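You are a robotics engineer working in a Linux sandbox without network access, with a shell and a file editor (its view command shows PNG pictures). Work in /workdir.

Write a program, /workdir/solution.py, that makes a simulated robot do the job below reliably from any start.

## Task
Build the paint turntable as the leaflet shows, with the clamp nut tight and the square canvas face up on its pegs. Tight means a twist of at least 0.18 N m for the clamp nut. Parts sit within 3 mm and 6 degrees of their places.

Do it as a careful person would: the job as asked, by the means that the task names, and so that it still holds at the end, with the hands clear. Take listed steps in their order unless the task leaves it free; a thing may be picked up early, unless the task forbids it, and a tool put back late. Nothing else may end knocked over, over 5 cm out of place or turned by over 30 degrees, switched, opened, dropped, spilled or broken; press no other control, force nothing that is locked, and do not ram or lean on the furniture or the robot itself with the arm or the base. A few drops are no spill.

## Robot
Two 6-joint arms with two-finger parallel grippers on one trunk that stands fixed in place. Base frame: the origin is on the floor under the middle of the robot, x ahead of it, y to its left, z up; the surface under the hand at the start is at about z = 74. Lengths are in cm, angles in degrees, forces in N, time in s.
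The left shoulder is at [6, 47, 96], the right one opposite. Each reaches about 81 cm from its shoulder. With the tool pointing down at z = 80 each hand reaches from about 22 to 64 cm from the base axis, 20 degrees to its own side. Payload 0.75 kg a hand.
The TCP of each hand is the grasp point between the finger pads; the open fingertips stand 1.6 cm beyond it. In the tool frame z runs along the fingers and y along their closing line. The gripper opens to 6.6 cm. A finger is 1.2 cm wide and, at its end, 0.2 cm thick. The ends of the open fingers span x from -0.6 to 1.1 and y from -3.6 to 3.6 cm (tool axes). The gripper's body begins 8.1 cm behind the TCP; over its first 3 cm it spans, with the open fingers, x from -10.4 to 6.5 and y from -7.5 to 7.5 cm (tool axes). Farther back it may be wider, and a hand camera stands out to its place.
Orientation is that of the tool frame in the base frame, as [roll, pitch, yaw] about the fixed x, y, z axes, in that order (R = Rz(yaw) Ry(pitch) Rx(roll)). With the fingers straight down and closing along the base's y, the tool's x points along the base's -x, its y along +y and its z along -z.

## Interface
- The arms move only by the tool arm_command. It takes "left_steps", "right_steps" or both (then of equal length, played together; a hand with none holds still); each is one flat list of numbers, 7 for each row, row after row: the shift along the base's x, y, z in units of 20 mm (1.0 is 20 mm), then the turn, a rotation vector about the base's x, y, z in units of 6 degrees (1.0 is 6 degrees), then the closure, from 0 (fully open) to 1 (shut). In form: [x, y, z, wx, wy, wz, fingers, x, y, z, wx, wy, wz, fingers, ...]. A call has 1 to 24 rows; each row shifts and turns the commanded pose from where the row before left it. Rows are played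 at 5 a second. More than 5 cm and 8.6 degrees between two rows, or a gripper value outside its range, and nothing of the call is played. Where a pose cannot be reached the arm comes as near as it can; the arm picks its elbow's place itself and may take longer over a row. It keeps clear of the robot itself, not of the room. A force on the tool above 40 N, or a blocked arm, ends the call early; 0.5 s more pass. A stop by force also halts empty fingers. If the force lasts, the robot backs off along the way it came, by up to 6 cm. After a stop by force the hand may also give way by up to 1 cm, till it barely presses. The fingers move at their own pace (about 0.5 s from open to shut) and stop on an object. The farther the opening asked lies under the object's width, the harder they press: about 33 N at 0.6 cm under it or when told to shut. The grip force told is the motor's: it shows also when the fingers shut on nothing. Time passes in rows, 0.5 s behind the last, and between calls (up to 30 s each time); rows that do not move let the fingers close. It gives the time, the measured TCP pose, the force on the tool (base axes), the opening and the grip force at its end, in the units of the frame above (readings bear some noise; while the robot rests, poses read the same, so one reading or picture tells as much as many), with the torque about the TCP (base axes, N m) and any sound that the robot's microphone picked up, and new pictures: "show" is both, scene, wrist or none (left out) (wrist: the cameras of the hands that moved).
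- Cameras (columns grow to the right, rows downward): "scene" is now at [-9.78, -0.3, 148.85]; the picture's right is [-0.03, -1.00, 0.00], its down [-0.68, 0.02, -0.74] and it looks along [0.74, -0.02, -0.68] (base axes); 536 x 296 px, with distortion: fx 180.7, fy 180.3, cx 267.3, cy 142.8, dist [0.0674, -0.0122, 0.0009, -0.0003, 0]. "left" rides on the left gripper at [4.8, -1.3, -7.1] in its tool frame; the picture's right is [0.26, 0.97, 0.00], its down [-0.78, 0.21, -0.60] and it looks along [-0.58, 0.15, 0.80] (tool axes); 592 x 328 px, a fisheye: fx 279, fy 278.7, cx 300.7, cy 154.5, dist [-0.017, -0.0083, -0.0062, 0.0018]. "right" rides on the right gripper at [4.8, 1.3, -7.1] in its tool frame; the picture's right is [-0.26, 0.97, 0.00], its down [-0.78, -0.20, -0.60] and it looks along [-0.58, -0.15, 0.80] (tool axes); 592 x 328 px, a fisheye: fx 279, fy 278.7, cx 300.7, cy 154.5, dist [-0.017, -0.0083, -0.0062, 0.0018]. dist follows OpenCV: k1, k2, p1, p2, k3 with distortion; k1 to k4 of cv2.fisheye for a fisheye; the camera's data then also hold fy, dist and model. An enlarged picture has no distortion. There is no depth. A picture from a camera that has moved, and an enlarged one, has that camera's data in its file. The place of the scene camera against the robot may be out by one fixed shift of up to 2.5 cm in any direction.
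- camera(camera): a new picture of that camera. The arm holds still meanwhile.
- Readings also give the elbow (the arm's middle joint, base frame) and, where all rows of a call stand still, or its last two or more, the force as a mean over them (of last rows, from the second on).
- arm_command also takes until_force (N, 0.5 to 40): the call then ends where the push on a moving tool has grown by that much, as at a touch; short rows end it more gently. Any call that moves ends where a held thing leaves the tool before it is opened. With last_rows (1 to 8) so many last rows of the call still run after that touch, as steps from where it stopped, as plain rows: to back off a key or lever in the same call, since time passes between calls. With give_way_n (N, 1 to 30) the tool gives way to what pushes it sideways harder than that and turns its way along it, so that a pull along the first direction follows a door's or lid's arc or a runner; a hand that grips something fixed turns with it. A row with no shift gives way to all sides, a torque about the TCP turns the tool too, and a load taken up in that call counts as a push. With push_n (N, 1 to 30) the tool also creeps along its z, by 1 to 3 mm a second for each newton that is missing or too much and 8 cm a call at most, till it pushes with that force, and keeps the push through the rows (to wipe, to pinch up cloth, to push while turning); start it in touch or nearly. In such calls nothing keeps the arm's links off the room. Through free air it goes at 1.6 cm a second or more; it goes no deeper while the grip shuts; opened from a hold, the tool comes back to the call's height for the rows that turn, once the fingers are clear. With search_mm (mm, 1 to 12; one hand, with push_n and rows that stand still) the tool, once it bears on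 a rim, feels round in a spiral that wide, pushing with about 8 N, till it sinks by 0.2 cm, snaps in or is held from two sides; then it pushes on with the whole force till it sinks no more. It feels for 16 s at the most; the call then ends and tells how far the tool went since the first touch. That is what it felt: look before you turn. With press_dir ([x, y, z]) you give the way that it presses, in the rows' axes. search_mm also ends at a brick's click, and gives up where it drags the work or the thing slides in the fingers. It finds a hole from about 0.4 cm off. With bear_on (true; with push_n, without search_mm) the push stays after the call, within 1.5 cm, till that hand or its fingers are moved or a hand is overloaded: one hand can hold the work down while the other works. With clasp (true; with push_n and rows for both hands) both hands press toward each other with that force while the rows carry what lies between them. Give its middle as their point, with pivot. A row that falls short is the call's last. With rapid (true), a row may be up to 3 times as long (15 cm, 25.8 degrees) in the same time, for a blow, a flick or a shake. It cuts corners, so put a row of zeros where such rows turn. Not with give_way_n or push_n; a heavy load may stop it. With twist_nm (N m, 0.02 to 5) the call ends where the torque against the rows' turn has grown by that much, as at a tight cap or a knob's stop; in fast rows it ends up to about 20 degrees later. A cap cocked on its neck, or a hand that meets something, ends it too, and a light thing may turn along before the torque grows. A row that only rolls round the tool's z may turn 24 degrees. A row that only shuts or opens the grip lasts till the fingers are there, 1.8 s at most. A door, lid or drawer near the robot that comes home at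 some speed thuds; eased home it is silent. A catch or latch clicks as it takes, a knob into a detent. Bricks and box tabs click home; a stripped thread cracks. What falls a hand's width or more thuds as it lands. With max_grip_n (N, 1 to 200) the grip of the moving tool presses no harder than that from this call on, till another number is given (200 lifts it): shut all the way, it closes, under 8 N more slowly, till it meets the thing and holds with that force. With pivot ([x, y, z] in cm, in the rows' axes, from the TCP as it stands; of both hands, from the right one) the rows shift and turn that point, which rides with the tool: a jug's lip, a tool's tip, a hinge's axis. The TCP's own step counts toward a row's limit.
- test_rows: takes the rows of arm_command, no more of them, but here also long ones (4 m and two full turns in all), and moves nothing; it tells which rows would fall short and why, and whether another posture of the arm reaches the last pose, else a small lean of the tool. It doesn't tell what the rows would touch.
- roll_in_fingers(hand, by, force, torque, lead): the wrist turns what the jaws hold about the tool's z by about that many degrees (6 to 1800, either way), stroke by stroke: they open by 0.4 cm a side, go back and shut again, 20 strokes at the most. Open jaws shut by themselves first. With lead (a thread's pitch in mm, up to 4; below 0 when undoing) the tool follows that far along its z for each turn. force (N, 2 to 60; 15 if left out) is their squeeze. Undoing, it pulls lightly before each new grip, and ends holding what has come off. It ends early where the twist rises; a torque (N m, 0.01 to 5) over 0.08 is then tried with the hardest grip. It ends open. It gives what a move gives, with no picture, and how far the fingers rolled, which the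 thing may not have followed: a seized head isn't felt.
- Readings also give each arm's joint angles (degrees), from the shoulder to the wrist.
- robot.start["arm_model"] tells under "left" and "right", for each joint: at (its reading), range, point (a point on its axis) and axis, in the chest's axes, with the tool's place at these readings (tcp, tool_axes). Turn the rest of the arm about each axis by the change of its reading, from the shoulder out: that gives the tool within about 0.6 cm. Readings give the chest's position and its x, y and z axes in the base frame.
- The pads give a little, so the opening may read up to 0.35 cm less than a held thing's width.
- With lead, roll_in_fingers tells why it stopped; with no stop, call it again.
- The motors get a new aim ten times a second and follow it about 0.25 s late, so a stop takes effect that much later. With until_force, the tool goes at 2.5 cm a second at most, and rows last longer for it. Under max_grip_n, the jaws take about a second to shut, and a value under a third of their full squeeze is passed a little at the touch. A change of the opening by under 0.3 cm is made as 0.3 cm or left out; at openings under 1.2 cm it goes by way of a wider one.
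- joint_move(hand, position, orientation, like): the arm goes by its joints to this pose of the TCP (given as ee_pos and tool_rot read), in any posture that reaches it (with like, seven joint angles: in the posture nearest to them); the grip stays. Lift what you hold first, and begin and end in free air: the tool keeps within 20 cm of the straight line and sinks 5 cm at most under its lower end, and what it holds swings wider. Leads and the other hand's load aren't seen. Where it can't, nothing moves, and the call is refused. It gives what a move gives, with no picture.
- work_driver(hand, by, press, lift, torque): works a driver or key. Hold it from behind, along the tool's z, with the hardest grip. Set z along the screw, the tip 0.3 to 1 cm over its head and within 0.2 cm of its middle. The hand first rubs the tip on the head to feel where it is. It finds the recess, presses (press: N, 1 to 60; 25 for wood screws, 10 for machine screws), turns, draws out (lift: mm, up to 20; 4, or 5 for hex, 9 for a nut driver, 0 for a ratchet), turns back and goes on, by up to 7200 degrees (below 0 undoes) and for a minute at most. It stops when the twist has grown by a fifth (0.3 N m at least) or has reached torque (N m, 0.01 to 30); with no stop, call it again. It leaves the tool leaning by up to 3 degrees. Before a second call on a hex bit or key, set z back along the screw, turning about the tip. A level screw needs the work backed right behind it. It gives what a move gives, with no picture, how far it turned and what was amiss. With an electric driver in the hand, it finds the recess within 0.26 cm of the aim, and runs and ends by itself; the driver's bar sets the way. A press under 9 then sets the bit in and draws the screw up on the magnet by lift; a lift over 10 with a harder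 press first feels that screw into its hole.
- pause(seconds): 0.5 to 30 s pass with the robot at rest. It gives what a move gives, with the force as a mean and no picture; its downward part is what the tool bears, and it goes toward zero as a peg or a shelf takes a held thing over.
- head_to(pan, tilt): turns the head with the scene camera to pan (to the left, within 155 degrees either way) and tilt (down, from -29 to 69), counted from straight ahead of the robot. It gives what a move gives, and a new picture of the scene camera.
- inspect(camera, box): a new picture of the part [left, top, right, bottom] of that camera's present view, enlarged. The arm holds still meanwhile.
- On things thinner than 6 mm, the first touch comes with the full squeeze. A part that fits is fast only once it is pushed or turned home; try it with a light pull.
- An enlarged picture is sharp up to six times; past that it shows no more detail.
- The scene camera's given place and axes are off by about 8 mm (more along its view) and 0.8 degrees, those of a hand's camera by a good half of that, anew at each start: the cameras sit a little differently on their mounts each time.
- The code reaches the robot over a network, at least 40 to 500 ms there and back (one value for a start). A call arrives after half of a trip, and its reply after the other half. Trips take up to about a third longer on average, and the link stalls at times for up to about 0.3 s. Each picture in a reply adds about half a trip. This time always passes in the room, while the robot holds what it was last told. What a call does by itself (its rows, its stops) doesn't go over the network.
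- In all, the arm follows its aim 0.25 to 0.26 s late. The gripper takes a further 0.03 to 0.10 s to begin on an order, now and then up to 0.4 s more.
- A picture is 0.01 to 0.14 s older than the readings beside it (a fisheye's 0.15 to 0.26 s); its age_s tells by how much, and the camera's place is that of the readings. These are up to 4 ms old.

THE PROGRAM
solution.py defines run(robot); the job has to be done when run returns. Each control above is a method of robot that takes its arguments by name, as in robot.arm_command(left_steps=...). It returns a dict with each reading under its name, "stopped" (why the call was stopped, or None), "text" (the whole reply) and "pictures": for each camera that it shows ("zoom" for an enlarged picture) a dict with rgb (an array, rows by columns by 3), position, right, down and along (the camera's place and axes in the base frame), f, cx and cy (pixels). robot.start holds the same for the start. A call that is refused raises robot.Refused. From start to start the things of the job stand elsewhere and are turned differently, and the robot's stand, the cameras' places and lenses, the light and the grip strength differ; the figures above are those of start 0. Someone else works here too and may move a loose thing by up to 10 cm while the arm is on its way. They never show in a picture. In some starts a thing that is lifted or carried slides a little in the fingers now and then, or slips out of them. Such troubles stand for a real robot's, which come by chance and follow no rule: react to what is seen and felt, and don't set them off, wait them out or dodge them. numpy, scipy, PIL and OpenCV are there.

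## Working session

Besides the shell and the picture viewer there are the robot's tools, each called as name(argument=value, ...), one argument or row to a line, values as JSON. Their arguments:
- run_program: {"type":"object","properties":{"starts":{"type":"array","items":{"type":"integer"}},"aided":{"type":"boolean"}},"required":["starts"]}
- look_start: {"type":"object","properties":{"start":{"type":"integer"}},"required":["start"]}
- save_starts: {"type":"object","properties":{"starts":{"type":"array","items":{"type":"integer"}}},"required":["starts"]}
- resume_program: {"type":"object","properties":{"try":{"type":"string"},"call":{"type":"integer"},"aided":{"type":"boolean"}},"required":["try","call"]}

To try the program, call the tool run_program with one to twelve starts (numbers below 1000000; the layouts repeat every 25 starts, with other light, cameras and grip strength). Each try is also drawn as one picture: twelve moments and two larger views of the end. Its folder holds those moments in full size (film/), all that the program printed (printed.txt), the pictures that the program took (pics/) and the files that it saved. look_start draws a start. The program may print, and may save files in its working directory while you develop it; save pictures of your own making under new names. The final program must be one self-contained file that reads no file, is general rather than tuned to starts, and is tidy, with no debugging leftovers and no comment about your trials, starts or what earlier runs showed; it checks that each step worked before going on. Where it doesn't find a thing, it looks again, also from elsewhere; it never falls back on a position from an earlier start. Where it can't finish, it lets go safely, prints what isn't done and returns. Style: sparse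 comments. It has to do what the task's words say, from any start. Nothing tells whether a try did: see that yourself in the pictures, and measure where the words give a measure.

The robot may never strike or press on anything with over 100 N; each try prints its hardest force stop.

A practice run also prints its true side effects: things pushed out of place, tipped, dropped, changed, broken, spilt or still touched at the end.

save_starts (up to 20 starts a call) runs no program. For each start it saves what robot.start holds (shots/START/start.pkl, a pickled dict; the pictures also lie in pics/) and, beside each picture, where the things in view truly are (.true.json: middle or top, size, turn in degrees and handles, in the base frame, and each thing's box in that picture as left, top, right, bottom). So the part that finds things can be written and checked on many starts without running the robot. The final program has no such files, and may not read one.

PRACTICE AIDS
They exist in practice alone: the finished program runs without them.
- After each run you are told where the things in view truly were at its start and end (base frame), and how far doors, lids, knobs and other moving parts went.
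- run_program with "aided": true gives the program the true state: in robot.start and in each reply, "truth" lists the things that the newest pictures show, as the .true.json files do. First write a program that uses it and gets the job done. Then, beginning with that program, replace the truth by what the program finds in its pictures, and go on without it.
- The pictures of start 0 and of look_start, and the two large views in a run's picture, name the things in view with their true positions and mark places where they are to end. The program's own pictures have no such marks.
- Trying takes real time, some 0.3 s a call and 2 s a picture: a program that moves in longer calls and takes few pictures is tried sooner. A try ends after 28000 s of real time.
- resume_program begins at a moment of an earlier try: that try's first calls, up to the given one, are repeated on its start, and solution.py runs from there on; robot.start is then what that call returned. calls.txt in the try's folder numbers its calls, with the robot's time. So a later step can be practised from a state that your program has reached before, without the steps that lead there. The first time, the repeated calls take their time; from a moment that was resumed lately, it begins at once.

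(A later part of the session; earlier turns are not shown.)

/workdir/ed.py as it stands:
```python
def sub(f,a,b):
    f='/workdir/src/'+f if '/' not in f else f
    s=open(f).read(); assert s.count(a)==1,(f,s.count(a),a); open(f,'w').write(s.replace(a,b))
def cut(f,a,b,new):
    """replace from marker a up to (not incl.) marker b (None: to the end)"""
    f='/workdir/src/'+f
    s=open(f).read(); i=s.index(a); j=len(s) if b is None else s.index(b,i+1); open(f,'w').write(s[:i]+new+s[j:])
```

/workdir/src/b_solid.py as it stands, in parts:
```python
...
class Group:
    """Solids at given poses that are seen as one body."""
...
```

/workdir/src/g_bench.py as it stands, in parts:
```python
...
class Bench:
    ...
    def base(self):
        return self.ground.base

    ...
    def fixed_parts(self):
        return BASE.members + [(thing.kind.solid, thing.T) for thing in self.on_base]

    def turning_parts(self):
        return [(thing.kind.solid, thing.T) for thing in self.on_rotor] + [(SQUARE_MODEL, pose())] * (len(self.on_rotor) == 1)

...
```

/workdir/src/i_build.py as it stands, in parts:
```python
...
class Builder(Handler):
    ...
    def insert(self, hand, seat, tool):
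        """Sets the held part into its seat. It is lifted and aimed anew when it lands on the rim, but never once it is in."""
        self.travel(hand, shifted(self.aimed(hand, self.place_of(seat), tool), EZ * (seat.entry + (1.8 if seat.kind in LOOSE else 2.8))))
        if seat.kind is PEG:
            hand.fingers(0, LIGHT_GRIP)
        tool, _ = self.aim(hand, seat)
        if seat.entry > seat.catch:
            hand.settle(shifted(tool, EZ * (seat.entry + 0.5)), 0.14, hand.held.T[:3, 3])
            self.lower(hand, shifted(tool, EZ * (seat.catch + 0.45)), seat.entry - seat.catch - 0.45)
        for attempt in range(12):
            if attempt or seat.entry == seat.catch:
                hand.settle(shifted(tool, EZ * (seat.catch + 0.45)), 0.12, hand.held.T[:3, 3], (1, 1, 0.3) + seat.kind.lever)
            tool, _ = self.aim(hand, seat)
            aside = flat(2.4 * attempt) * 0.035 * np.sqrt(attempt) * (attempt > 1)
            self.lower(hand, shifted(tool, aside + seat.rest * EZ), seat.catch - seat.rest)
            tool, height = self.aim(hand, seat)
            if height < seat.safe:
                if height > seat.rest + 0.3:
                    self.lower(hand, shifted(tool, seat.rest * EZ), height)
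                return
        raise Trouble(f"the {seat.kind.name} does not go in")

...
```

resume_program(
  try="064_start0",
  call=51,
  aided=true,
)

```text
start 0: the program crashed; ended at 123 s after 13 calls; force stops 0; side effects: spin wall3 is still touched; picture: runs/065_start0/film.png
truly, at the start (base frame, cm): thrust bearing middle [30.4, 17.9, 75.4], turned 171.0 degrees; turntable hub middle [40.3, 24.5, 77.5], turned -90.0 degrees; turntable arm middle [51.3, 28.6, 75.5], turned -80.0 degrees; turntable arm middle [56.8, 26.0, 75.5], turned -90.0 degrees; thick washer middle [43.8, 15.3, 75.1], turned 20.0 degrees; canvas peg middle [40.2, 19.5, 77.0], turned -88.0 degrees; canvas peg middle [61.5, 31.9, 77.0], turned -167.0 degrees; canvas peg middle [48.7, 14.2, 77.0], turned -155.0 degrees; canvas peg middle [29.1, 27.6, 77.0], turned 117.0 degrees; square canvas middle [45.8, -41.6, 82.5], turned -90.0 degrees; splash wall middle [45.8, -21.9, 80.4], turned 0.0 degrees; splash wall middle [45.8, -26.4, 80.4], turned 0.0 degrees; splash wall middle [45.8, -30.9, 80.4], turned 0.0 degrees; splash wall middle [45.8, -35.4, 80.4], turned 0.0 degrees; clamp nut middle [63.6, 27.0, 75.2], turned 63.0 degrees; turntable base middle [45.8, -4.0, 77.2], turned -90.0 degrees
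truly, at the end (base frame, cm): thrust bearing middle [30.4, 17.9, 75.4], turned 171.0 degrees; turntable hub middle [40.3, 24.5, 77.5], turned -90.0 degrees; turntable arm middle [51.3, 28.6, 75.5], turned -80.0 degrees; turntable arm middle [56.8, 26.0, 75.5], turned -90.0 degrees; thick washer middle [43.8, 15.3, 75.1], turned 20.0 degrees; canvas peg middle [40.2, 19.5, 77.0], turned -88.0 degrees; canvas peg middle [61.5, 31.9, 77.0], turned -167.0 degrees; canvas peg middle [48.7, 14.2, 77.0], turned -155.0 degrees; canvas peg middle [29.1, 27.6, 77.0], turned 117.0 degrees; square canvas middle [45.8, -41.6, 82.5], turned -90.0 degrees; splash wall middle [45.8, -21.9, 80.4], turned 0.0 degrees; splash wall middle [45.8, -26.4, 80.4], turned 0.0 degrees; splash wall middle [45.8, -30.9, 80.4], turned 0.0 degrees; splash wall middle [56.6, -4.1, 84.3], turned 90.0 degrees; clamp nut middle [63.6, 27.0, 75.2], turned 63.0 degrees; turntable base middle [45.8, -4.0, 77.2], turned -90.0 degrees
leg wall right lean 25 [-3.15  0.   11.09] True 0.0 [58.88 -3.52 78.68]
witness 0.71 2179 [ 0.  0. -0.  0.  0. -0.]
   check_base 0.60[-0.05 -0.08 -0.11  0.05 -0.16  0.44] 0.2s
 * 64  wall [-0.09 -0.25  0.45 -1.36  0.74 -0.5 ] 0.92 gap 0.2 [([56.6, -4.1, 84.3], 90.0, 19)]
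Traceback (most recent call last):
  File "solution.py", line 7, in run
    b.stand_wall(side); b.park(); b.witness(); print(truth_of(b,'wall'))
    ~~~~~~~~~~~~^^^^^^
  File "/workdir/src/k_panels.py", line 53, in stand_wall
    self.insert(hand, leg.seat, leg.tool)
    ~~~~~~~~~~~^^^^^^^^^^^^^^^^^^^^^^^^^^
  File "/workdir/src/i_build.py", line 151, in insert
    tool, _ = self.aim(hand, seat)
              ~~~~~~~~^^^^^^^^^^^^
  File "/workdir/src/i_build.py", line 142, in aim
    self.note('', hand, seat)
    ~~~~~~~~~^^^^^^^^^^^^^^^^
  File "/workdir/head.py", line 9, in note
    if seat.kind is WALL: keep(b.last_wide,f'{b.robot.n}_{tag}w',(seat.kind.solid,T),(Group(b.turning_parts()),b.base@b.rotor),(Group(b.fixed_parts()),b.base),scale=1.5)
                          ~~~~^^^^^^^^^^^^^^^^^^^^^^^^^^^^^^^^^^^^^^^^^^^^^^^^^^^^^^^^^^^^^^^^^^^^^^^^^^^^^^^^^^^^^^^^^^^^^^^^^^^^^^^^^^^^^^^^^^^^^^^^^^^^^^^^^^^^^^^^^^^
  File "/workdir/dev.py", line 110, in keep
    for s,T in bodies: draw(w,s,T,scale,im=im)
                       ~~~~^^^^^^^^^^^^^^^^^^^
  File "/workdir/dev.py", line 10, in draw
    t=Trace(view,body,T,3,screen)
  File "/workdir/src/d_vision.py", line 55, in __init__
    edges = body.edges(apply(inv(T), eye))
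  File "/workdir/src/b_solid.py", line 157, in edges
    return np.vstack(out)
           ~~~~~~~~~^^^^^
ValueError: need at least one array to concatenate
```

```bash
cd /workdir && cut -c1-150 runs/065_start0/printed.txt | head -24
```

```text
leg wall right lean 25 [-3.15  0.   11.09] True 0.0 [58.88 -3.52 78.68]
witness 0.71 2179 [ 0.  0. -0.  0.  0. -0.]
   check_base 0.60[-0.05 -0.08 -0.11  0.05 -0.16  0.44] 0.2s
 * 64  wall [-0.09 -0.25  0.45 -1.36  0.74 -0.5 ] 0.92 gap 0.2 [([56.6, -4.1, 84.3], 90.0, 19)]
Traceback (most recent call last):
  File "solution.py", line 7, in run
    b.stand_wall(side); b.park(); b.witness(); print(truth_of(b,'wall'))
    ~~~~~~~~~~~~^^^^^^
  File "/workdir/src/k_panels.py", line 53, in stand_wall
    self.insert(hand, leg.seat, leg.tool)
    ~~~~~~~~~~~^^^^^^^^^^^^^^^^^^^^^^^^^^
  File "/workdir/src/i_build.py", line 151, in insert
    tool, _ = self.aim(hand, seat)
              ~~~~~~~~^^^^^^^^^^^^
  File "/workdir/src/i_build.py", line 142, in aim
    self.note('', hand, seat)
    ~~~~~~~~~^^^^^^^^^^^^^^^^
  File "/workdir/head.py", line 9, in note
    if seat.kind is WALL: keep(b.last_wide,f'{b.robot.n}_{tag}w',(seat.kind.solid,T),(Group(b.turning_parts()),b.base@b.rotor),(Group(b.fixed_parts())
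                          ~~~~^^^^^^^^^^^^^^^^^^^^^^^^^^^^^^^^^^^^^^^^^^^^^^^^^^^^^^^^^^^^^^^^^^^^^^^^^^^^^^^^^^^^^^^^^^^^^^^^^^^^^^^^^^^^^^^^^^^^^^^^
```

```bash
cd /workdir && python - <<'EOF'
from ed import *
sub('/workdir/head.py',",(Group(b.turning_parts()),b.base@b.rotor),(Group(b.fixed_parts()),b.base),scale=1.5)",",(Group(b.fixed_parts()),b.base),scale=1.5)")
sub('i_build.py',"EZ * (seat.entry + 1.4)))","EZ * (seat.entry + (1.8 if seat.kind in LOOSE else 2.8))))")
EOF
```

```text
(no output)
```

resume_program(
  try="064_start0",
  call=51,
  aided=true,
)

```text
start 0: the program ran to its end; ended at 199 s after 61 calls; force stops 0; side effects: none; picture: runs/066_start0/film.png
truly, at the start (base frame, cm): thrust bearing middle [30.4, 17.9, 75.4], turned 171.0 degrees; turntable hub middle [40.3, 24.5, 77.5], turned -90.0 degrees; turntable arm middle [51.3, 28.6, 75.5], turned -80.0 degrees; turntable arm middle [56.8, 26.0, 75.5], turned -90.0 degrees; thick washer middle [43.8, 15.3, 75.1], turned 20.0 degrees; canvas peg middle [40.2, 19.5, 77.0], turned -88.0 degrees; canvas peg middle [61.5, 31.9, 77.0], turned -167.0 degrees; canvas peg middle [48.7, 14.2, 77.0], turned -155.0 degrees; canvas peg middle [29.1, 27.6, 77.0], turned 117.0 degrees; square canvas middle [45.8, -41.6, 82.5], turned -90.0 degrees; splash wall middle [45.8, -21.9, 80.4], turned 0.0 degrees; splash wall middle [45.8, -26.4, 80.4], turned 0.0 degrees; splash wall middle [45.8, -30.9, 80.4], turned 0.0 degrees; splash wall middle [45.8, -35.4, 80.4], turned 0.0 degrees; clamp nut middle [63.6, 27.0, 75.2], turned 63.0 degrees; turntable base middle [45.8, -4.0, 77.2], turned -90.0 degrees
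truly, at the end (base frame, cm): thrust bearing middle [30.4, 17.9, 75.4], turned 171.0 degrees; turntable hub middle [40.3, 24.5, 77.5], turned -90.0 degrees; turntable arm middle [51.3, 28.6, 75.5], turned -80.0 degrees; turntable arm middle [56.8, 26.0, 75.5], turned -90.0 degrees; thick washer middle [43.8, 15.3, 75.1], turned 20.0 degrees; canvas peg middle [40.2, 19.5, 77.0], turned -88.0 degrees; canvas peg middle [61.5, 31.9, 77.0], turned -167.0 degrees; canvas peg middle [48.7, 14.2, 77.0], turned -155.0 degrees; canvas peg middle [29.1, 27.6, 77.0], turned 117.0 degrees; square canvas middle [45.8, -41.6, 82.5], turned -90.0 degrees; splash wall middle [45.8, -21.8, 80.4], turned 0.0 degrees; splash wall middle [45.8, -26.3, 80.4], turned 0.0 degrees; splash wall middle [45.9, -16.9, 81.6], turned 0.0 degrees; splash wall middle [58.7, -4.1, 81.6], turned 90.0 degrees; clamp nut middle [63.6, 27.0, 75.2], turned 63.0 degrees
leg wall right lean 25 [-3.15  0.   11.09] True 0.0 [58.88 -3.52 78.68]
witness 0.71 2235 [ 0. -0. -0. -0.  0.  0.]
   check_base 0.64[ 0.05 -0.25  0.02 -0.14 -0.18  0.27] 0.3s
 * 62  wall [ 0.03  0.48  2.64  0.27 -0.05  0.5 ] 0.94 gap 0.2 [([56.8, -3.6, 86.3], 91.0, 20)]
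witness 0.71 2213 [-0.  0. -0.  0.  0. -0.]
   check_base 0.59[-0.17 -0.03 -0.28  0.    0.56  0.42] 0.3s
 * 66  wall [ 0.2  -0.11  0.48 -0.32  0.61  0.07] 0.80 gap 0.2 [([56.8, -4.1, 84.4], 90.0, 20)]
witness 0.71 2068 [ 0. -0. -0.  0.  0. -0.]
   check_base 0.60[-0.08 -0.09 -0.14  0.02 -0.05  0.45] 0.3s
 * 69  wall [-0.01 -0.13  0.09 -0.08 -0.49 -0.2 ] 0.91 gap 0.23 [([56.5, -4.1, 84.0], 90.0, 20)]
righting 20.490258217383992 0 0.5259814615256324
witness 0.70 2335 [ 0.01 -0.    0.    0.   -0.    0.  ]
[([45.8, -21.9, 80.4], 0.0, 2), ([45.8, -26.4, 80.4], 0.0, 2), ([45.8, -30.9, 80.4], 0.0, 2), ([58.7, -4.1, 81.6], 90.0, 2)]
leg wall right lean 0 [ 0.11  0.   11.1 ] True 0.0 [ 46.21 -16.45  76.1 ]
witness 0.68 2244 [-0.  0.  0.  0. -0. -0.]
   check_base 0.64[ 0.09 -0.25  0.    0.33  0.29 -0.22] 0.3s
 * 87  wall [ 0.06  0.31  5.71  0.03 -1.36  0.16] 0.89 gap 0.2 [([45.8, -21.8, 80.4], 0.0, 2), ([45.8, -26.3, 80.4], 0.0, 2), ([45.9, -16.6, 87.0], 0.0, 1)]
witness 0.68 2161 [ 0.  0.  0.  0. -0.  0.]
   check_base 0.63[ 0.08 -0.26  0.06  0.09  0.11 -0.35] 0.3s
 * 92  wall [ 0.15  0.01  3.15  0.13 -0.04 -0.1 ] 0.87 gap 0.2 [([45.8, -21.8, 80.4], 0.0, 2), ([45.8, -26.3, 80.4], 0.0, 2), ([46.1, -16.8, 84.5], 0.0, 0)]
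witness 0.68 2088 [-0. -0.  0.  0. -0. -0.]
   check_base 0.58[ 0.14 -0.18 -0.04 -0.16 -0.37 -0.27] 0.3s
 * 108  wall [ 0.31 -0.02 -0.08  0.48 -0.66  0.02] 0.85 gap 0.2 [([45.8, -21.8, 80.4], 0.0, 2), ([45.8, -26.3, 80.4], 0.0, 2), ([45.9, -16.8, 81.6], 0.0, 0)]
witness 0.68 2448 [ 0.01 -0.    0.   -0.   -0.   -0.  ]
[([45.8, -21.8, 80.4], 0.0, 2), ([45.8, -26.3, 80.4], 0.0, 2), ([45.9, -16.9, 81.6], 0.0, 2), ([58.7, -4.1, 81.6], 90.0, 2)]
```

```bash
cd /workdir && wc -l src/*.py dev.py head.py ed.py
```

```text
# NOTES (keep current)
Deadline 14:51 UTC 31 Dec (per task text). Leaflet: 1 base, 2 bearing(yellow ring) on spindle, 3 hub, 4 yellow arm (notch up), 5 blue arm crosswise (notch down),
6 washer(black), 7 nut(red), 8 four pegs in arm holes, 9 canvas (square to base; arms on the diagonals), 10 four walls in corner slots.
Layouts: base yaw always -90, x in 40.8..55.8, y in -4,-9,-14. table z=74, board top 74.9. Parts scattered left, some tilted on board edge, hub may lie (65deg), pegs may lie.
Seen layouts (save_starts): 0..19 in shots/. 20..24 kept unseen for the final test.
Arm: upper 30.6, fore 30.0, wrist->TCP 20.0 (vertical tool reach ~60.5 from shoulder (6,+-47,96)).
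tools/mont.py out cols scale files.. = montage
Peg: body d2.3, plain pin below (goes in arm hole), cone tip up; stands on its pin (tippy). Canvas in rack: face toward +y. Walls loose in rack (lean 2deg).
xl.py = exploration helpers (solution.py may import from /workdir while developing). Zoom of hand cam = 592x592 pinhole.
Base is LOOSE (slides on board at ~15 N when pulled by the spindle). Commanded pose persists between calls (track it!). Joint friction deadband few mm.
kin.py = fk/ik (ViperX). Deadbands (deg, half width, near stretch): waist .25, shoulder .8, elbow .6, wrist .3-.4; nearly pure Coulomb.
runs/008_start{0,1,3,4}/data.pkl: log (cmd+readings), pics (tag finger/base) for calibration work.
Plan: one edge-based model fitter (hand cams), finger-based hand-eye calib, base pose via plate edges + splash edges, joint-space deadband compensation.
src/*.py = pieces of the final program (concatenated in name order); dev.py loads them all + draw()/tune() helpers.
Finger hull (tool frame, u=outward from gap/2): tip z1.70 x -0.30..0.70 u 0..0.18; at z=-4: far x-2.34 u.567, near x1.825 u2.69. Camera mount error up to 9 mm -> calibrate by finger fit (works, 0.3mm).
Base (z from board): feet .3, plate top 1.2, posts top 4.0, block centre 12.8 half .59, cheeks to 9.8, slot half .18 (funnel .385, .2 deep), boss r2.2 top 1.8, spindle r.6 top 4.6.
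Joints creep toward the command (tau~25 s) and the READINGS FOLLOW it (no hidden backlash; true-read const to 0.2mm). Picture is 0.22 s old: wait 0.5 s extra after a move. Fisheye centre -0.5 px.
   108 src/a_geom.py
   169 src/b_solid.py
   186 src/c_models.py
   165 src/d_vision.py
   138 src/d_wfind.py
   189 src/e_arm.py
   100 src/f_hand.py
   211 src/g_bench.py
   242 src/h_handle.py
   238 src/i_build.py
   113 src/j_nut.py
    64 src/k_panels.py
   119 dev.py
    17 head.py
     7 ed.py
  2066 total
```

```bash
cd /workdir && cat src/a_geom.py src/b_solid.py src/c_models.py
```

```text
"""Builds the paint turntable. Lengths are in cm, angles in radians unless named otherwise."""
import collections
import copy
import itertools

import cv2
import numpy as np
from scipy.optimize import least_squares
from scipy.spatial import ConvexHull
from scipy.spatial.transform import Rotation

DEG = np.pi / 180
EX, EY, EZ = np.eye(3)
TABLE, BOARD = 74.0, 74.9


class Trouble(Exception):
    """A step did not work."""


# ---------------------------------------------------------------- rigid motions

def unit(v):
    v = np.asarray(v, float)
    return v / np.maximum(np.linalg.norm(v, axis=-1, keepdims=True), 1e-12)


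def turn(vector):
    return cv2.Rodrigues(np.asarray(vector, float))[0]


def rotvec(R):
    return Rotation.from_matrix(R).as_rotvec()


def pose(p=(0, 0, 0), R=None):
    T = np.eye(4)
    T[:3, 3] = p
    if R is not None:
        T[:3, :3] = R
    return T


def inv(T):
    return pose(-T[:3, :3].T @ T[:3, 3], T[:3, :3].T)


def apply(T, points):
    return np.asarray(points, float) @ T[:3, :3].T + T[:3, 3]


def spin(angle):
    return pose(R=turn(EZ * angle))


def shifted(T, d):
    return pose(T[:3, 3] + d, T[:3, :3])


def nudged(T, x):
    return pose(T[:3, 3] + x[:3], turn(x[3:]) @ T[:3, :3])


def offset(T, origin):
    """The shift and turn that lead from origin to T."""
    return np.r_[T[:3, 3] - origin[:3, 3], rotvec(T[:3, :3] @ origin[:3, :3].T)]


def play(pivot, T, sigma):
    """The covariance of T when it may shift along and turn about the axes of the pose `pivot` by sigma."""
    R = pivot[:3, :3]
    A = np.block([[R, np.cross(R.T, T[:3, 3] - pivot[:3, 3]).T], [0 * R, R]])
    return A @ np.diag(np.square(sigma)) @ A.T


def swing(a, b):
    """The shortest turn that lays direction a on direction b."""
    axis = np.cross(a, b)
    if np.linalg.norm(axis) < 1e-9:
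        axis = np.cross(a, EX if abs(a[0]) < 0.9 else EY)
    return turn(unit(axis) * angle_between(a, b))


def angle_between(a, b):
    return np.arccos(np.clip(unit(a) @ unit(b), -1, 1))


def heading(v):
    return np.arctan2(v[1], v[0])


def flat(angle):
    return np.array([np.cos(angle), np.sin(angle), 0.0])


def wrap(angle, period=2 * np.pi):
    return (angle + period / 2) % period - period / 2


def level(T, z):
    return pose([T[0, 3], T[1, 3], z], turn(EZ * heading(T[:3, 0])))


def tool_axes(yaw, lean):
    """Fingers down, then leaning by `lean` toward the heading `yaw`; the closing line stays level."""
    return turn(EZ * yaw) @ turn(EY * (np.pi - lean))


# ---------------------------------------------------------------- solids and their outlines

def segment(a, b, step):
    a, b = np.asarray(a, float), np.asarray(b, float)
    n = max(2, int(np.linalg.norm(b - a) / step))
    return np.c_[a + np.outer((np.arange(n) + 0.5) / n, b - a), np.tile(unit(b - a), (n, 1))]


def circle(centre, radius, step):
    n = max(12, int(2 * np.pi * radius / step))
    c, s = np.cos(np.arange(n) * 2 * np.pi / n), np.sin(np.arange(n) * 2 * np.pi / n)
    return np.c_[centre + radius * np.c_[c, s, 0 * c], -s, c, 0 * c]


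def loop(corners, step):
    return np.vstack([segment(a, b, step) for a, b in zip(corners, np.roll(corners, 1, 0))])


def moved(T, edges):
    return np.c_[apply(T, edges[:, :3]), edges[:, 3:] @ T[:3, :3].T]


def slab(start, way, lo, hi):
    way = np.where(np.abs(way) < 1e-9, 1e-9, way)
    a, b = (lo - start) / way, (hi - start) / way
    return np.minimum(a, b), np.maximum(a, b)


class Block:
    def __init__(self, a, b):
        self.lo, self.hi = np.minimum(a, b).astype(float), np.maximum(a, b).astype(float)
        self.corners = np.array(list(itertools.product(*zip(self.lo, self.hi))))

    def edges(self, eye, step):
        return np.vstack([segment(self.corners[i], self.corners[i | k], step)
                          for i in range(8) for k in (1, 2, 4) if not i & k])

    def hides(self, points, eye):
        near, far = slab(points, eye - points, self.lo + 0.01, self.hi - 0.01)
        return np.maximum(near.max(1), 0) < np.minimum(far.min(1), 1)

    def distance(self, points):
        d = np.maximum(self.lo - points, points - self.hi)
        return np.linalg.norm(np.maximum(d, 0), axis=1) + np.minimum(d.max(1), 0)


class Round:
    """An upright cylinder or cone, which can be seen through where it has a bore."""

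    def __init__(self, z0, z1, radius, top_radius=None, bore=0.0, chamfer=0.0):
        self.z, self.r, self.bore, self.chamfer = (z0, z1), (radius, top_radius or radius), bore, chamfer
        self.corners = np.vstack([circle(EZ * z, r, 0.5)[:, :3] for z, r in zip(self.z, self.r)])

    def edges(self, eye, step):
        out = [circle(EZ * z, r, step) for z, r in zip(self.z, self.r)]
        here = self.r[0] + (self.r[1] - self.r[0]) * (eye[2] - self.z[0]) / (self.z[1] - self.z[0])
        if abs(here) < np.hypot(*eye[:2]):
            for side in (-1, 1):
                out_way = flat(heading(eye) + side * np.arccos(here / np.hypot(*eye[:2])))
                out.append(segment(*[out_way * r + EZ * z for z, r in zip(self.z, self.r)], step))
        return np.vstack(out)

    def hides(self, points, eye):
        way = eye - points
        a = np.maximum((way[:, :2] ** 2).sum(1), 1e-9)
        b = (way[:, :2] * points[:, :2]).sum(1)
        disc = b * b - a * ((points[:, :2] ** 2).sum(1) - (min(self.r) - 0.01) ** 2)
        root = np.sqrt(np.maximum(disc, 0))
        near, far = slab(points[:, 2], way[:, 2], self.z[0] + 0.01, self.z[1] - 0.01)
        near, far = np.maximum(np.maximum(near, (-b - root) / a), 0), np.minimum(np.minimum(far, (root - b) / a), 1)
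        if not self.bore:
            return near < far
        widest = np.maximum(*[np.linalg.norm(points[:, :2] + way[:, :2] * t[:, None], axis=1) for t in (near, far)])
        return (near < far) & (widest > self.bore + self.chamfer)

    def distance(self, points):
        d = np.c_[np.hypot(points[:, 0], points[:, 1]) - max(self.r),
                  np.maximum(self.z[0] - points[:, 2], points[:, 2] - self.z[1])]
        return np.linalg.norm(np.maximum(d, 0), axis=1) + np.minimum(d.max(1), 0)


class Hull:
    """A convex body; with `sharp` its creases count as outline, else only its silhouette."""

    def __init__(self, corners, sharp=False):
        self.corners, self.sharp = np.asarray(corners, float), sharp
        self.hull = ConvexHull(self.corners)

    def edges(self, eye, step):
        planes, beside = self.hull.equations, self.hull.neighbors
        facing = planes @ np.r_[eye, 1] > 0
        crease = (planes[:, None, :3] * planes[beside, :3]).sum(2) < 0.99
        drawn = ~facing[beside] | (self.sharp & crease & (beside > np.arange(len(planes))[:, None]))
        return np.vstack([segment(*self.corners[np.delete(self.hull.simplices[i], k)], step)
                          for i, k in np.argwhere(drawn & facing[:, None])] + [np.zeros((0, 6))])

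    def hides(self, points, eye):
        planes = self.hull.equations
        out, rate = points @ planes[:, :3].T + planes[:, 3] + 0.01, (eye - points) @ planes[:, :3].T
        at = -out / np.where(np.abs(rate) < 1e-9, 1e-9, rate)
        return np.where(rate < 0, at, 0).max(1).clip(0) < np.where(rate >= 0, at, 1).min(1).clip(None, 1)

    def distance(self, points):
        return (points @ self.hull.equations[:, :3].T + self.hull.equations[:, 3]).max(1)


class Solid:
    """Blocks and rounds that make one body, with further lines drawn on its faces."""

    def __init__(self, pieces, marks=(), step=0.15):
        self.pieces, self.marks, self.step = pieces, list(marks), step
        corners = np.vstack([p.corners for p in pieces])
        self.bounds = Block(corners.min(0), corners.max(0))

    def edges(self, eye):
        found = np.vstack([p.edges(eye, self.step) for p in self.pieces] + self.marks)
        return found[~self.hides(found[:, :3], eye)]

    def hides(self, points, eye):
        hidden = self.bounds.hides(points, eye)
        if len(self.pieces) > 1 or not isinstance(self.pieces[0], Block):
            hidden[hidden] = np.any([p.hides(points[hidden], eye) for p in self.pieces], axis=0)
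        return hidden

    def distance(self, points):
        found = self.bounds.distance(points)
        near = found < 2
        if near.any():
            found[near] = np.min([p.distance(points[near]) for p in self.pieces], axis=0)
        return found

    def cloud(self, step):
        return np.vstack([p.corners for p in self.pieces] + [p.edges(EZ, step)[:, :3] for p in self.pieces])


class Squashed:
    """A solid pressed together along its y."""

    def __init__(self, solid, share):
        self.solid, self.scale = solid, np.array([1, share, 1])

    def edges(self, eye):
        return self.solid.edges(eye / self.scale) * np.tile(self.scale, 2)


class Group:
    """Solids at given poses that are seen as one body."""

    def __init__(self, members):
        self.members = members

    def edges(self, eye):
        out = []
        for i, (solid, T) in enumerate(self.members):
            found = moved(T, solid.edges(apply(inv(T), eye)))
            out.append(found[~Group(self.members[:i] + self.members[i + 1:]).hides(found[:, :3], eye)])
        return np.vstack(out)

    def hides(self, points, eye):
        hidden = np.zeros(len(points), bool)
        for solid, T in self.members:
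            back = inv(T)
            hidden |= solid.hides(apply(back, points), apply(back, eye))
        return hidden

    def distance(self, points):
        return np.min([solid.distance(apply(inv(T), points)) for solid, T in self.members], axis=0)


# ---------------------------------------------------------------- the kit's parts and the gripper

PLATE, POST, BOSS, HUB_SEAT, SPINDLE, SLOT = 1.2, 4.0, 1.8, 2.8, 4.6, 12.8


def post_model():
    cheeks = [Hull([np.r_[(u, SLOT + side * v)[::way], z] for u in (9.8, 12.2)
                    for v, z in ((0.59, PLATE), (0.59, POST), (0.385, POST), (0.18, POST - 0.2), (0.18, PLATE))], True)
              for side in (-1, 1) for way in (-1, 1)]
    return Solid([Block((12.21, 12.21, PLATE), (13.39, 13.39, POST))] + cheeks, step=0.25)


def finger_corners(gap, side):
    blade = [(-0.306, 0, 1.7), (0.7, 0, 1.7), (-0.289, 0.181, 1.7), (0.683, 0.181, 1.7),
             (-2.342, 0.567, -4), (1.3, 0.567, -4), (1.825, 2.694, -4), (-1.5, 2.694, -4)]
    root = [(x, u, z) for x, z in ((1.5, -3.5), (2.1, -4.0), (2.2, -8), (-3.3, -8), (-2.3, -3.8)) for u in (0.5, 2.9)]
    return [(np.array(piece) + [0, gap / 2 - 0.01, 0]) * [1, side, 1] for piece in (blade, root)]


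class Fingers(Solid):
    """Both fingers in the tool's frame; only the blades' clean edges count as outline."""

    def __init__(self, gap):
        super().__init__([Hull(finger_corners(gap, side)[0]) for side in (-1, 1)], step=0.07)

    def edges(self, eye):
        found = super().edges(eye)
        return found[(found[:, 2] > -1.8) | ((found[:, 0] < 0) & (found[:, 2] > -3.9))]


PLATE_MODEL = Solid([Block((-14.47, -14.47, 0.3), (14.47, 14.47, PLATE - 0.03))], step=0.25)
SPINDLE_MODEL = Solid([Round(PLATE, 1.66, 2.2), Round(1.66, BOSS, 2.2, 2.06), Round(BOSS, 4.4, 0.6), Round(4.4, SPINDLE, 0.6, 0.46)], step=0.12)
POST_MODEL = post_model()
BASE = Group([(PLATE_MODEL, pose()), (SPINDLE_MODEL, pose())] + [(POST_MODEL, spin(k * np.pi / 2)) for k in range(4)])


FINE_STEP = 0.09
ARM_HALF, ARM_HEIGHT, PEG_HOLE, PIN, SHOULDER = 8.8, 1.2, 6.4, 1.05, 3.28
FLANGE, SQUARE, STUD = 2.5, 3.65, 5.3
WALL_HALF, WALL_HEIGHT, CANVAS_HALF, CANVAS_HEIGHT = 11.95, 11.0, 7.6, 1.66


def square(half, z):
    return loop([(half, half, z), (half, -half, z), (-half, -half, z), (-half, half, z)], FINE_STEP)


def ring_model(height, radius, bevel, bore, chamfer):
    rims = [circle(EZ * z, r, 0.05) for z, r in ((chamfer, bore), (height - chamfer, bore), (height, bore + chamfer))]
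    body = Round(0, height - bevel, radius, radius, bore, chamfer)
    return Solid([body, Round(height - bevel, height, radius, radius - bevel, bore + chamfer)], rims, 0.07)


def arm_model(z0, z1):
    ends = [Block((side * 1.24, -1.2, 0), (side * ARM_HALF, 1.2, ARM_HEIGHT - 0.02)) for side in (-1, 1)]
    holes = [circle([x, 0, z], 0.416, FINE_STEP) for x in (-PEG_HOLE, PEG_HOLE) for z in (0, ARM_HEIGHT - 0.02)]
    return Solid(ends + [Block((-1.24, -1.2, z0), (1.24, 1.2, z1))], holes + [square(0.63, z0), square(0.63, z1)], 0.2)


BEARING_MODEL = ring_model(1.0, 1.6, 0.07, 0.635, 0.105)
WASHER_MODEL = ring_model(0.49, 1.4, 0.05, 0.43, 0.06)
NUT_MODEL = Solid([Round(0, 1.28, 1.53, 1.53, 0.42, 0.01)], [circle(EZ * z, 0.42, 0.04) for z in (0, 1.28)], 0.07)
HUB_MODEL = Solid([Round(0, 1.95, 1.5), Round(1.95, FLANGE, 2.4), Round(SQUARE, 5.13, 0.375), Round(5.13, STUD, 0.375, 0.26)],
                  step=FINE_STEP)
SQUARE_MODEL = Solid([Hull([(x * half, y * half, z) for half, z in ((0.6, FLANGE), (0.6, 3.53), (0.49, SQUARE))
                            for x in (-1, 1) for y in (-1, 1)], True)], step=0.05)
PEG_MODEL = Solid([Round(0, PIN, 0.38), Round(PIN, SHOULDER, 1.16), Round(SHOULDER, 3.76, 0.4), Round(3.76, 4.3, 0.4, 0.15)],
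                  step=FINE_STEP)
YELLOW_MODEL, BLUE_MODEL = arm_model(0, 0.575), arm_model(0.605, ARM_HEIGHT - 0.02)
WALL_MODEL = Solid([Block((-WALL_HALF, -0.15, 0), (WALL_HALF, 0.15, WALL_HEIGHT))], step=0.3)
CANVAS_MODEL = Solid([Block((-CANVAS_HALF, -CANVAS_HALF, 0), (CANVAS_HALF, CANVAS_HALF, CANVAS_HEIGHT))],
                     [square(5.2, 0)[::3]], 0.3)
BOARD_MODEL = Solid([Block((-17, -44, TABLE - BOARD), (17, 44, 0))], step=0.6)
LEAFLET_MODEL = Solid([Hull([(x, y, z) for x, z in ((0, 0), (14.4, 26.3), (14.4, 0)) for y in (-21.5, 21.5)])], step=0.7)
PLATFORM_MODEL = Solid([Block((-25, -61, 70), (17.8, 61, 83.4))])
TABLE_MODEL = Solid([Block((18, -150, 0), (150, 150, TABLE))])
SIDE_WALL_MODEL = Solid([Block((-150, -150, -50), (150, -59, 150))])
HOLDER_MODEL = Solid([Round(0, 1.2, 1.25)])
RACKED_WALLS = [pose([0, -17.9 - 4.5 * k, 0]) for k in range(4)]
RACKED_CANVAS = pose([0, -38.43, CANVAS_HALF], turn(-EX * np.pi / 2))
STATION = Group([(BASE, pose()), (BOARD_MODEL, pose()), (CANVAS_MODEL, RACKED_CANVAS)] + [(WALL_MODEL, T) for T in RACKED_WALLS])
COARSE_STATION = Group([(Solid(PLATE_MODEL.pieces, step=0.6), pose()), (BOARD_MODEL, pose()), (Solid(SPINDLE_MODEL.pieces, step=0.4), pose())]
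                       + [(Solid([Block((9.8, 12.2, PLATE), (13.4, 13.4, POST)), Block((12.2, 9.8, PLATE), (13.4, 12.2, POST))], step=0.6),
                           spin(k * np.pi / 2)) for k in range(4)]
                       + [(Solid(WALL_MODEL.pieces, step=1.5), T) for T in RACKED_WALLS])


def ramp(value, zero, one):
    return np.clip((value - zero) / (one - zero), 0, 1)


# Colours go by log ratios: red to green, blue to green, and brightness to that of the wood.
COLOURS = {
    "yellow": lambda r, b, light: ramp(b, -0.42, -0.6) * ramp(r, -0.03, 0.05) * ramp(r, 0.55, 0.4),
    "blue": lambda r, b, light: ramp(r, -0.1, -0.22) * ramp(b, 0.14, 0.26),
    "red": lambda r, b, light: ramp(r, 0.3, 0.48) * ramp(b, -0.36, -0.2) * ramp(b, 0.3, 0.15),
    "dark": lambda r, b, light: ramp(r - b + 0.25 * (light + 0.6).clip(-1, 0), 0.34, 0.18) * ramp(r, -0.16, -0.07) * ramp(light, -0.15, -0.45),
    "metal": lambda r, b, light: ramp(r - b, 0.27, 0.13) * ramp(r, -0.15, -0.07) * (0.5 + 0.5 * ramp(light, -0.7, -0.3)),
}


FINGERTIP = np.array([0.2, 0, 1.7])
PAD = np.array([(x, 0, z) for z in np.linspace(0.3, 1.7, 15) for x in np.linspace(0.36 * z - 0.91, 0.88 - 0.105 * z, 9)])


def grasp(lean, low, high, floor, along=0.0):
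    """A tool pose in a part's frame: the pads bear between the heights low and high, the tips stay above floor."""
    R = tool_axes(0, lean * DEG)
    pad = PAD @ R.T
    z = max(floor - pad[:, 2].min(), (low + high) / 2 - pad[:, 2].mean())
    bearing = pad[np.abs(z + pad[:, 2] - (low + high) / 2) < (high - low) / 2]
    return pose([along - bearing[:, 0].mean(), 0, z], R)


class Kind:
    """A sort of part. Its origin is the middle of its underside as built in.

    It looks the same after 1/`fold` of a turn (0: after any), lies still at the tilts `rests`,
    and is held across `width` by any of `grasps`.
    """

    def __init__(self, name, solid, width, grasps, colour=None, fold=0, rests=(0,), count=1):
        self.name, self.solid, self.width, self.grasps = name, solid, width, grasps
        self.colour, self.fold, self.count = colour, fold, count
        self.middle = (solid.bounds.lo + solid.bounds.hi) / 2
        self.radius = solid.bounds.hi[0]
        self.long = self.radius > 5
        self.lever = (3, 3, 3) if colour else (0.7 * self.radius, 0.7 * self.radius, self.radius)
        self.cloud = solid.cloud(0.8)
        self.turns = [spin(a) for a in np.linspace(0, 2 * np.pi, fold or 24, endpoint=False)]
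        headings = np.arange(0, 180, 5) if self.long else np.arange(0, 360, 20)
        self.rests = [turn(EZ * a * DEG) @ turn(EX * tilt * DEG) for tilt in rests for a in (headings if tilt or self.long else [0])]

    def nearest(self, goal, T):
        """Of the poses that look like goal, the one closest to T."""
        if not self.fold:
            return pose(goal[:3, 3], swing(T[:3, 2], goal[:3, 2]) @ T[:3, :3])
        return min((goal @ S for S in self.turns), key=lambda G: np.linalg.norm(offset(G, T)[3:]))


LEANS = range(-30, 51, 8)
ARM_GRASPS = [grasp(lean, 0, ARM_HEIGHT, 0.18, along) for lean in LEANS for along in (-4.5, -2.9, 2.9, 4.5)]
EDGE_GRASPS = [pose(CANVAS_HEIGHT / 2 * EZ, turn(EX * side * np.pi / 2)) @ grasp(lean, 5.6, 7.2, 0, along)
               for lean in range(-40, 41, 10) for along in (-2, 0, 2) for side in (-1, 1)]
BEARING = Kind("thrust bearing", BEARING_MODEL, 3.2, [grasp(lean, 0, 1.0, 0.18) for lean in LEANS], "yellow")
HUB = Kind("hub", HUB_MODEL, 4.8, [grasp(lean, 1.95, FLANGE, 0.5) for lean in range(-62, 71, 8)], "metal", rests=(0, 65.3, 127))
YELLOW = Kind("yellow arm", YELLOW_MODEL, 2.4, ARM_GRASPS, "yellow", 2)
BLUE = Kind("blue arm", BLUE_MODEL, 2.4, ARM_GRASPS, "blue", 2)
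WASHER = Kind("washer", WASHER_MODEL, 2.8, [grasp(lean, 0, 0.5, 0.06) for lean in LEANS], "dark")
NUT = Kind("clamp nut", NUT_MODEL, 3.2, [grasp(lean, 0, 1.3, 0.25) for lean in LEANS], "red")
PEG = Kind("peg", PEG_MODEL, 2.32, [grasp(lean, 1.4, SHOULDER, 1.4) for lean in range(-46, 100, 8)], "dark", rests=(0, 90), count=4)
CANVAS = Kind("canvas", CANVAS_MODEL, CANVAS_HEIGHT, EDGE_GRASPS, fold=4)
WALL = Kind("wall", WALL_MODEL, 0.3, [grasp(lean, 9.4, 10.8, 0, along) for lean in range(-32, 41, 8) for along in (-3, 0)],
            fold=2, count=4)
LOOSE = (BEARING, HUB, YELLOW, BLUE, WASHER, NUT, PEG)


class Thing:
    def __init__(self, kind, T, score=1.0):
        self.kind, self.T, self.score = kind, T, score

    @property
    def middle(self):
        return apply(self.T, self.kind.middle)




class Seat:
    """Where a part belongs, on the turntable or on the base.

    So far above the seat the part may first touch (`entry`), has to be in line (`catch`), is known to be in (`safe`),
    and is best let go (`rest`).
    """

    def __init__(self, kind, T, entry, catch, safe, rest=0.0, turning=True):
        self.kind, self.T, self.turning = kind, T, turning
        self.entry, self.catch, self.safe, self.rest = entry, catch, safe, rest


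BEARING_SEAT = Seat(BEARING, pose(EZ * BOSS), 2.8, 2.8, 2.68, 2.3, False)
HUB_PLACE = Seat(HUB, pose(EZ * HUB_SEAT), 1.8, 1.8, 1.0, turning=False)
YELLOW_SEATS = [Seat(YELLOW, pose(EZ * FLANGE) @ spin(k * np.pi / 2), 2.8, 1.15, 0.7) for k in range(2)]
BLUE_SEAT = Seat(BLUE, pose(EZ * FLANGE) @ spin(np.pi / 2), 2.2, 0.58, 0.3)
WASHER_SEAT = Seat(WASHER, pose(EZ * (FLANGE + ARM_HEIGHT)), 1.6, 1.6, 1.1)
NUT_SEAT = Seat(NUT, pose(EZ * (FLANGE + ARM_HEIGHT + 0.5)), 1.1, 1.1, 1.0, 0.6)
PEG_SEATS = [Seat(PEG, spin(k * np.pi / 2) @ pose([PEG_HOLE, 0, FLANGE + ARM_HEIGHT - PIN]), PIN, PIN, 0.88, 0.25) for k in range(4)]
```

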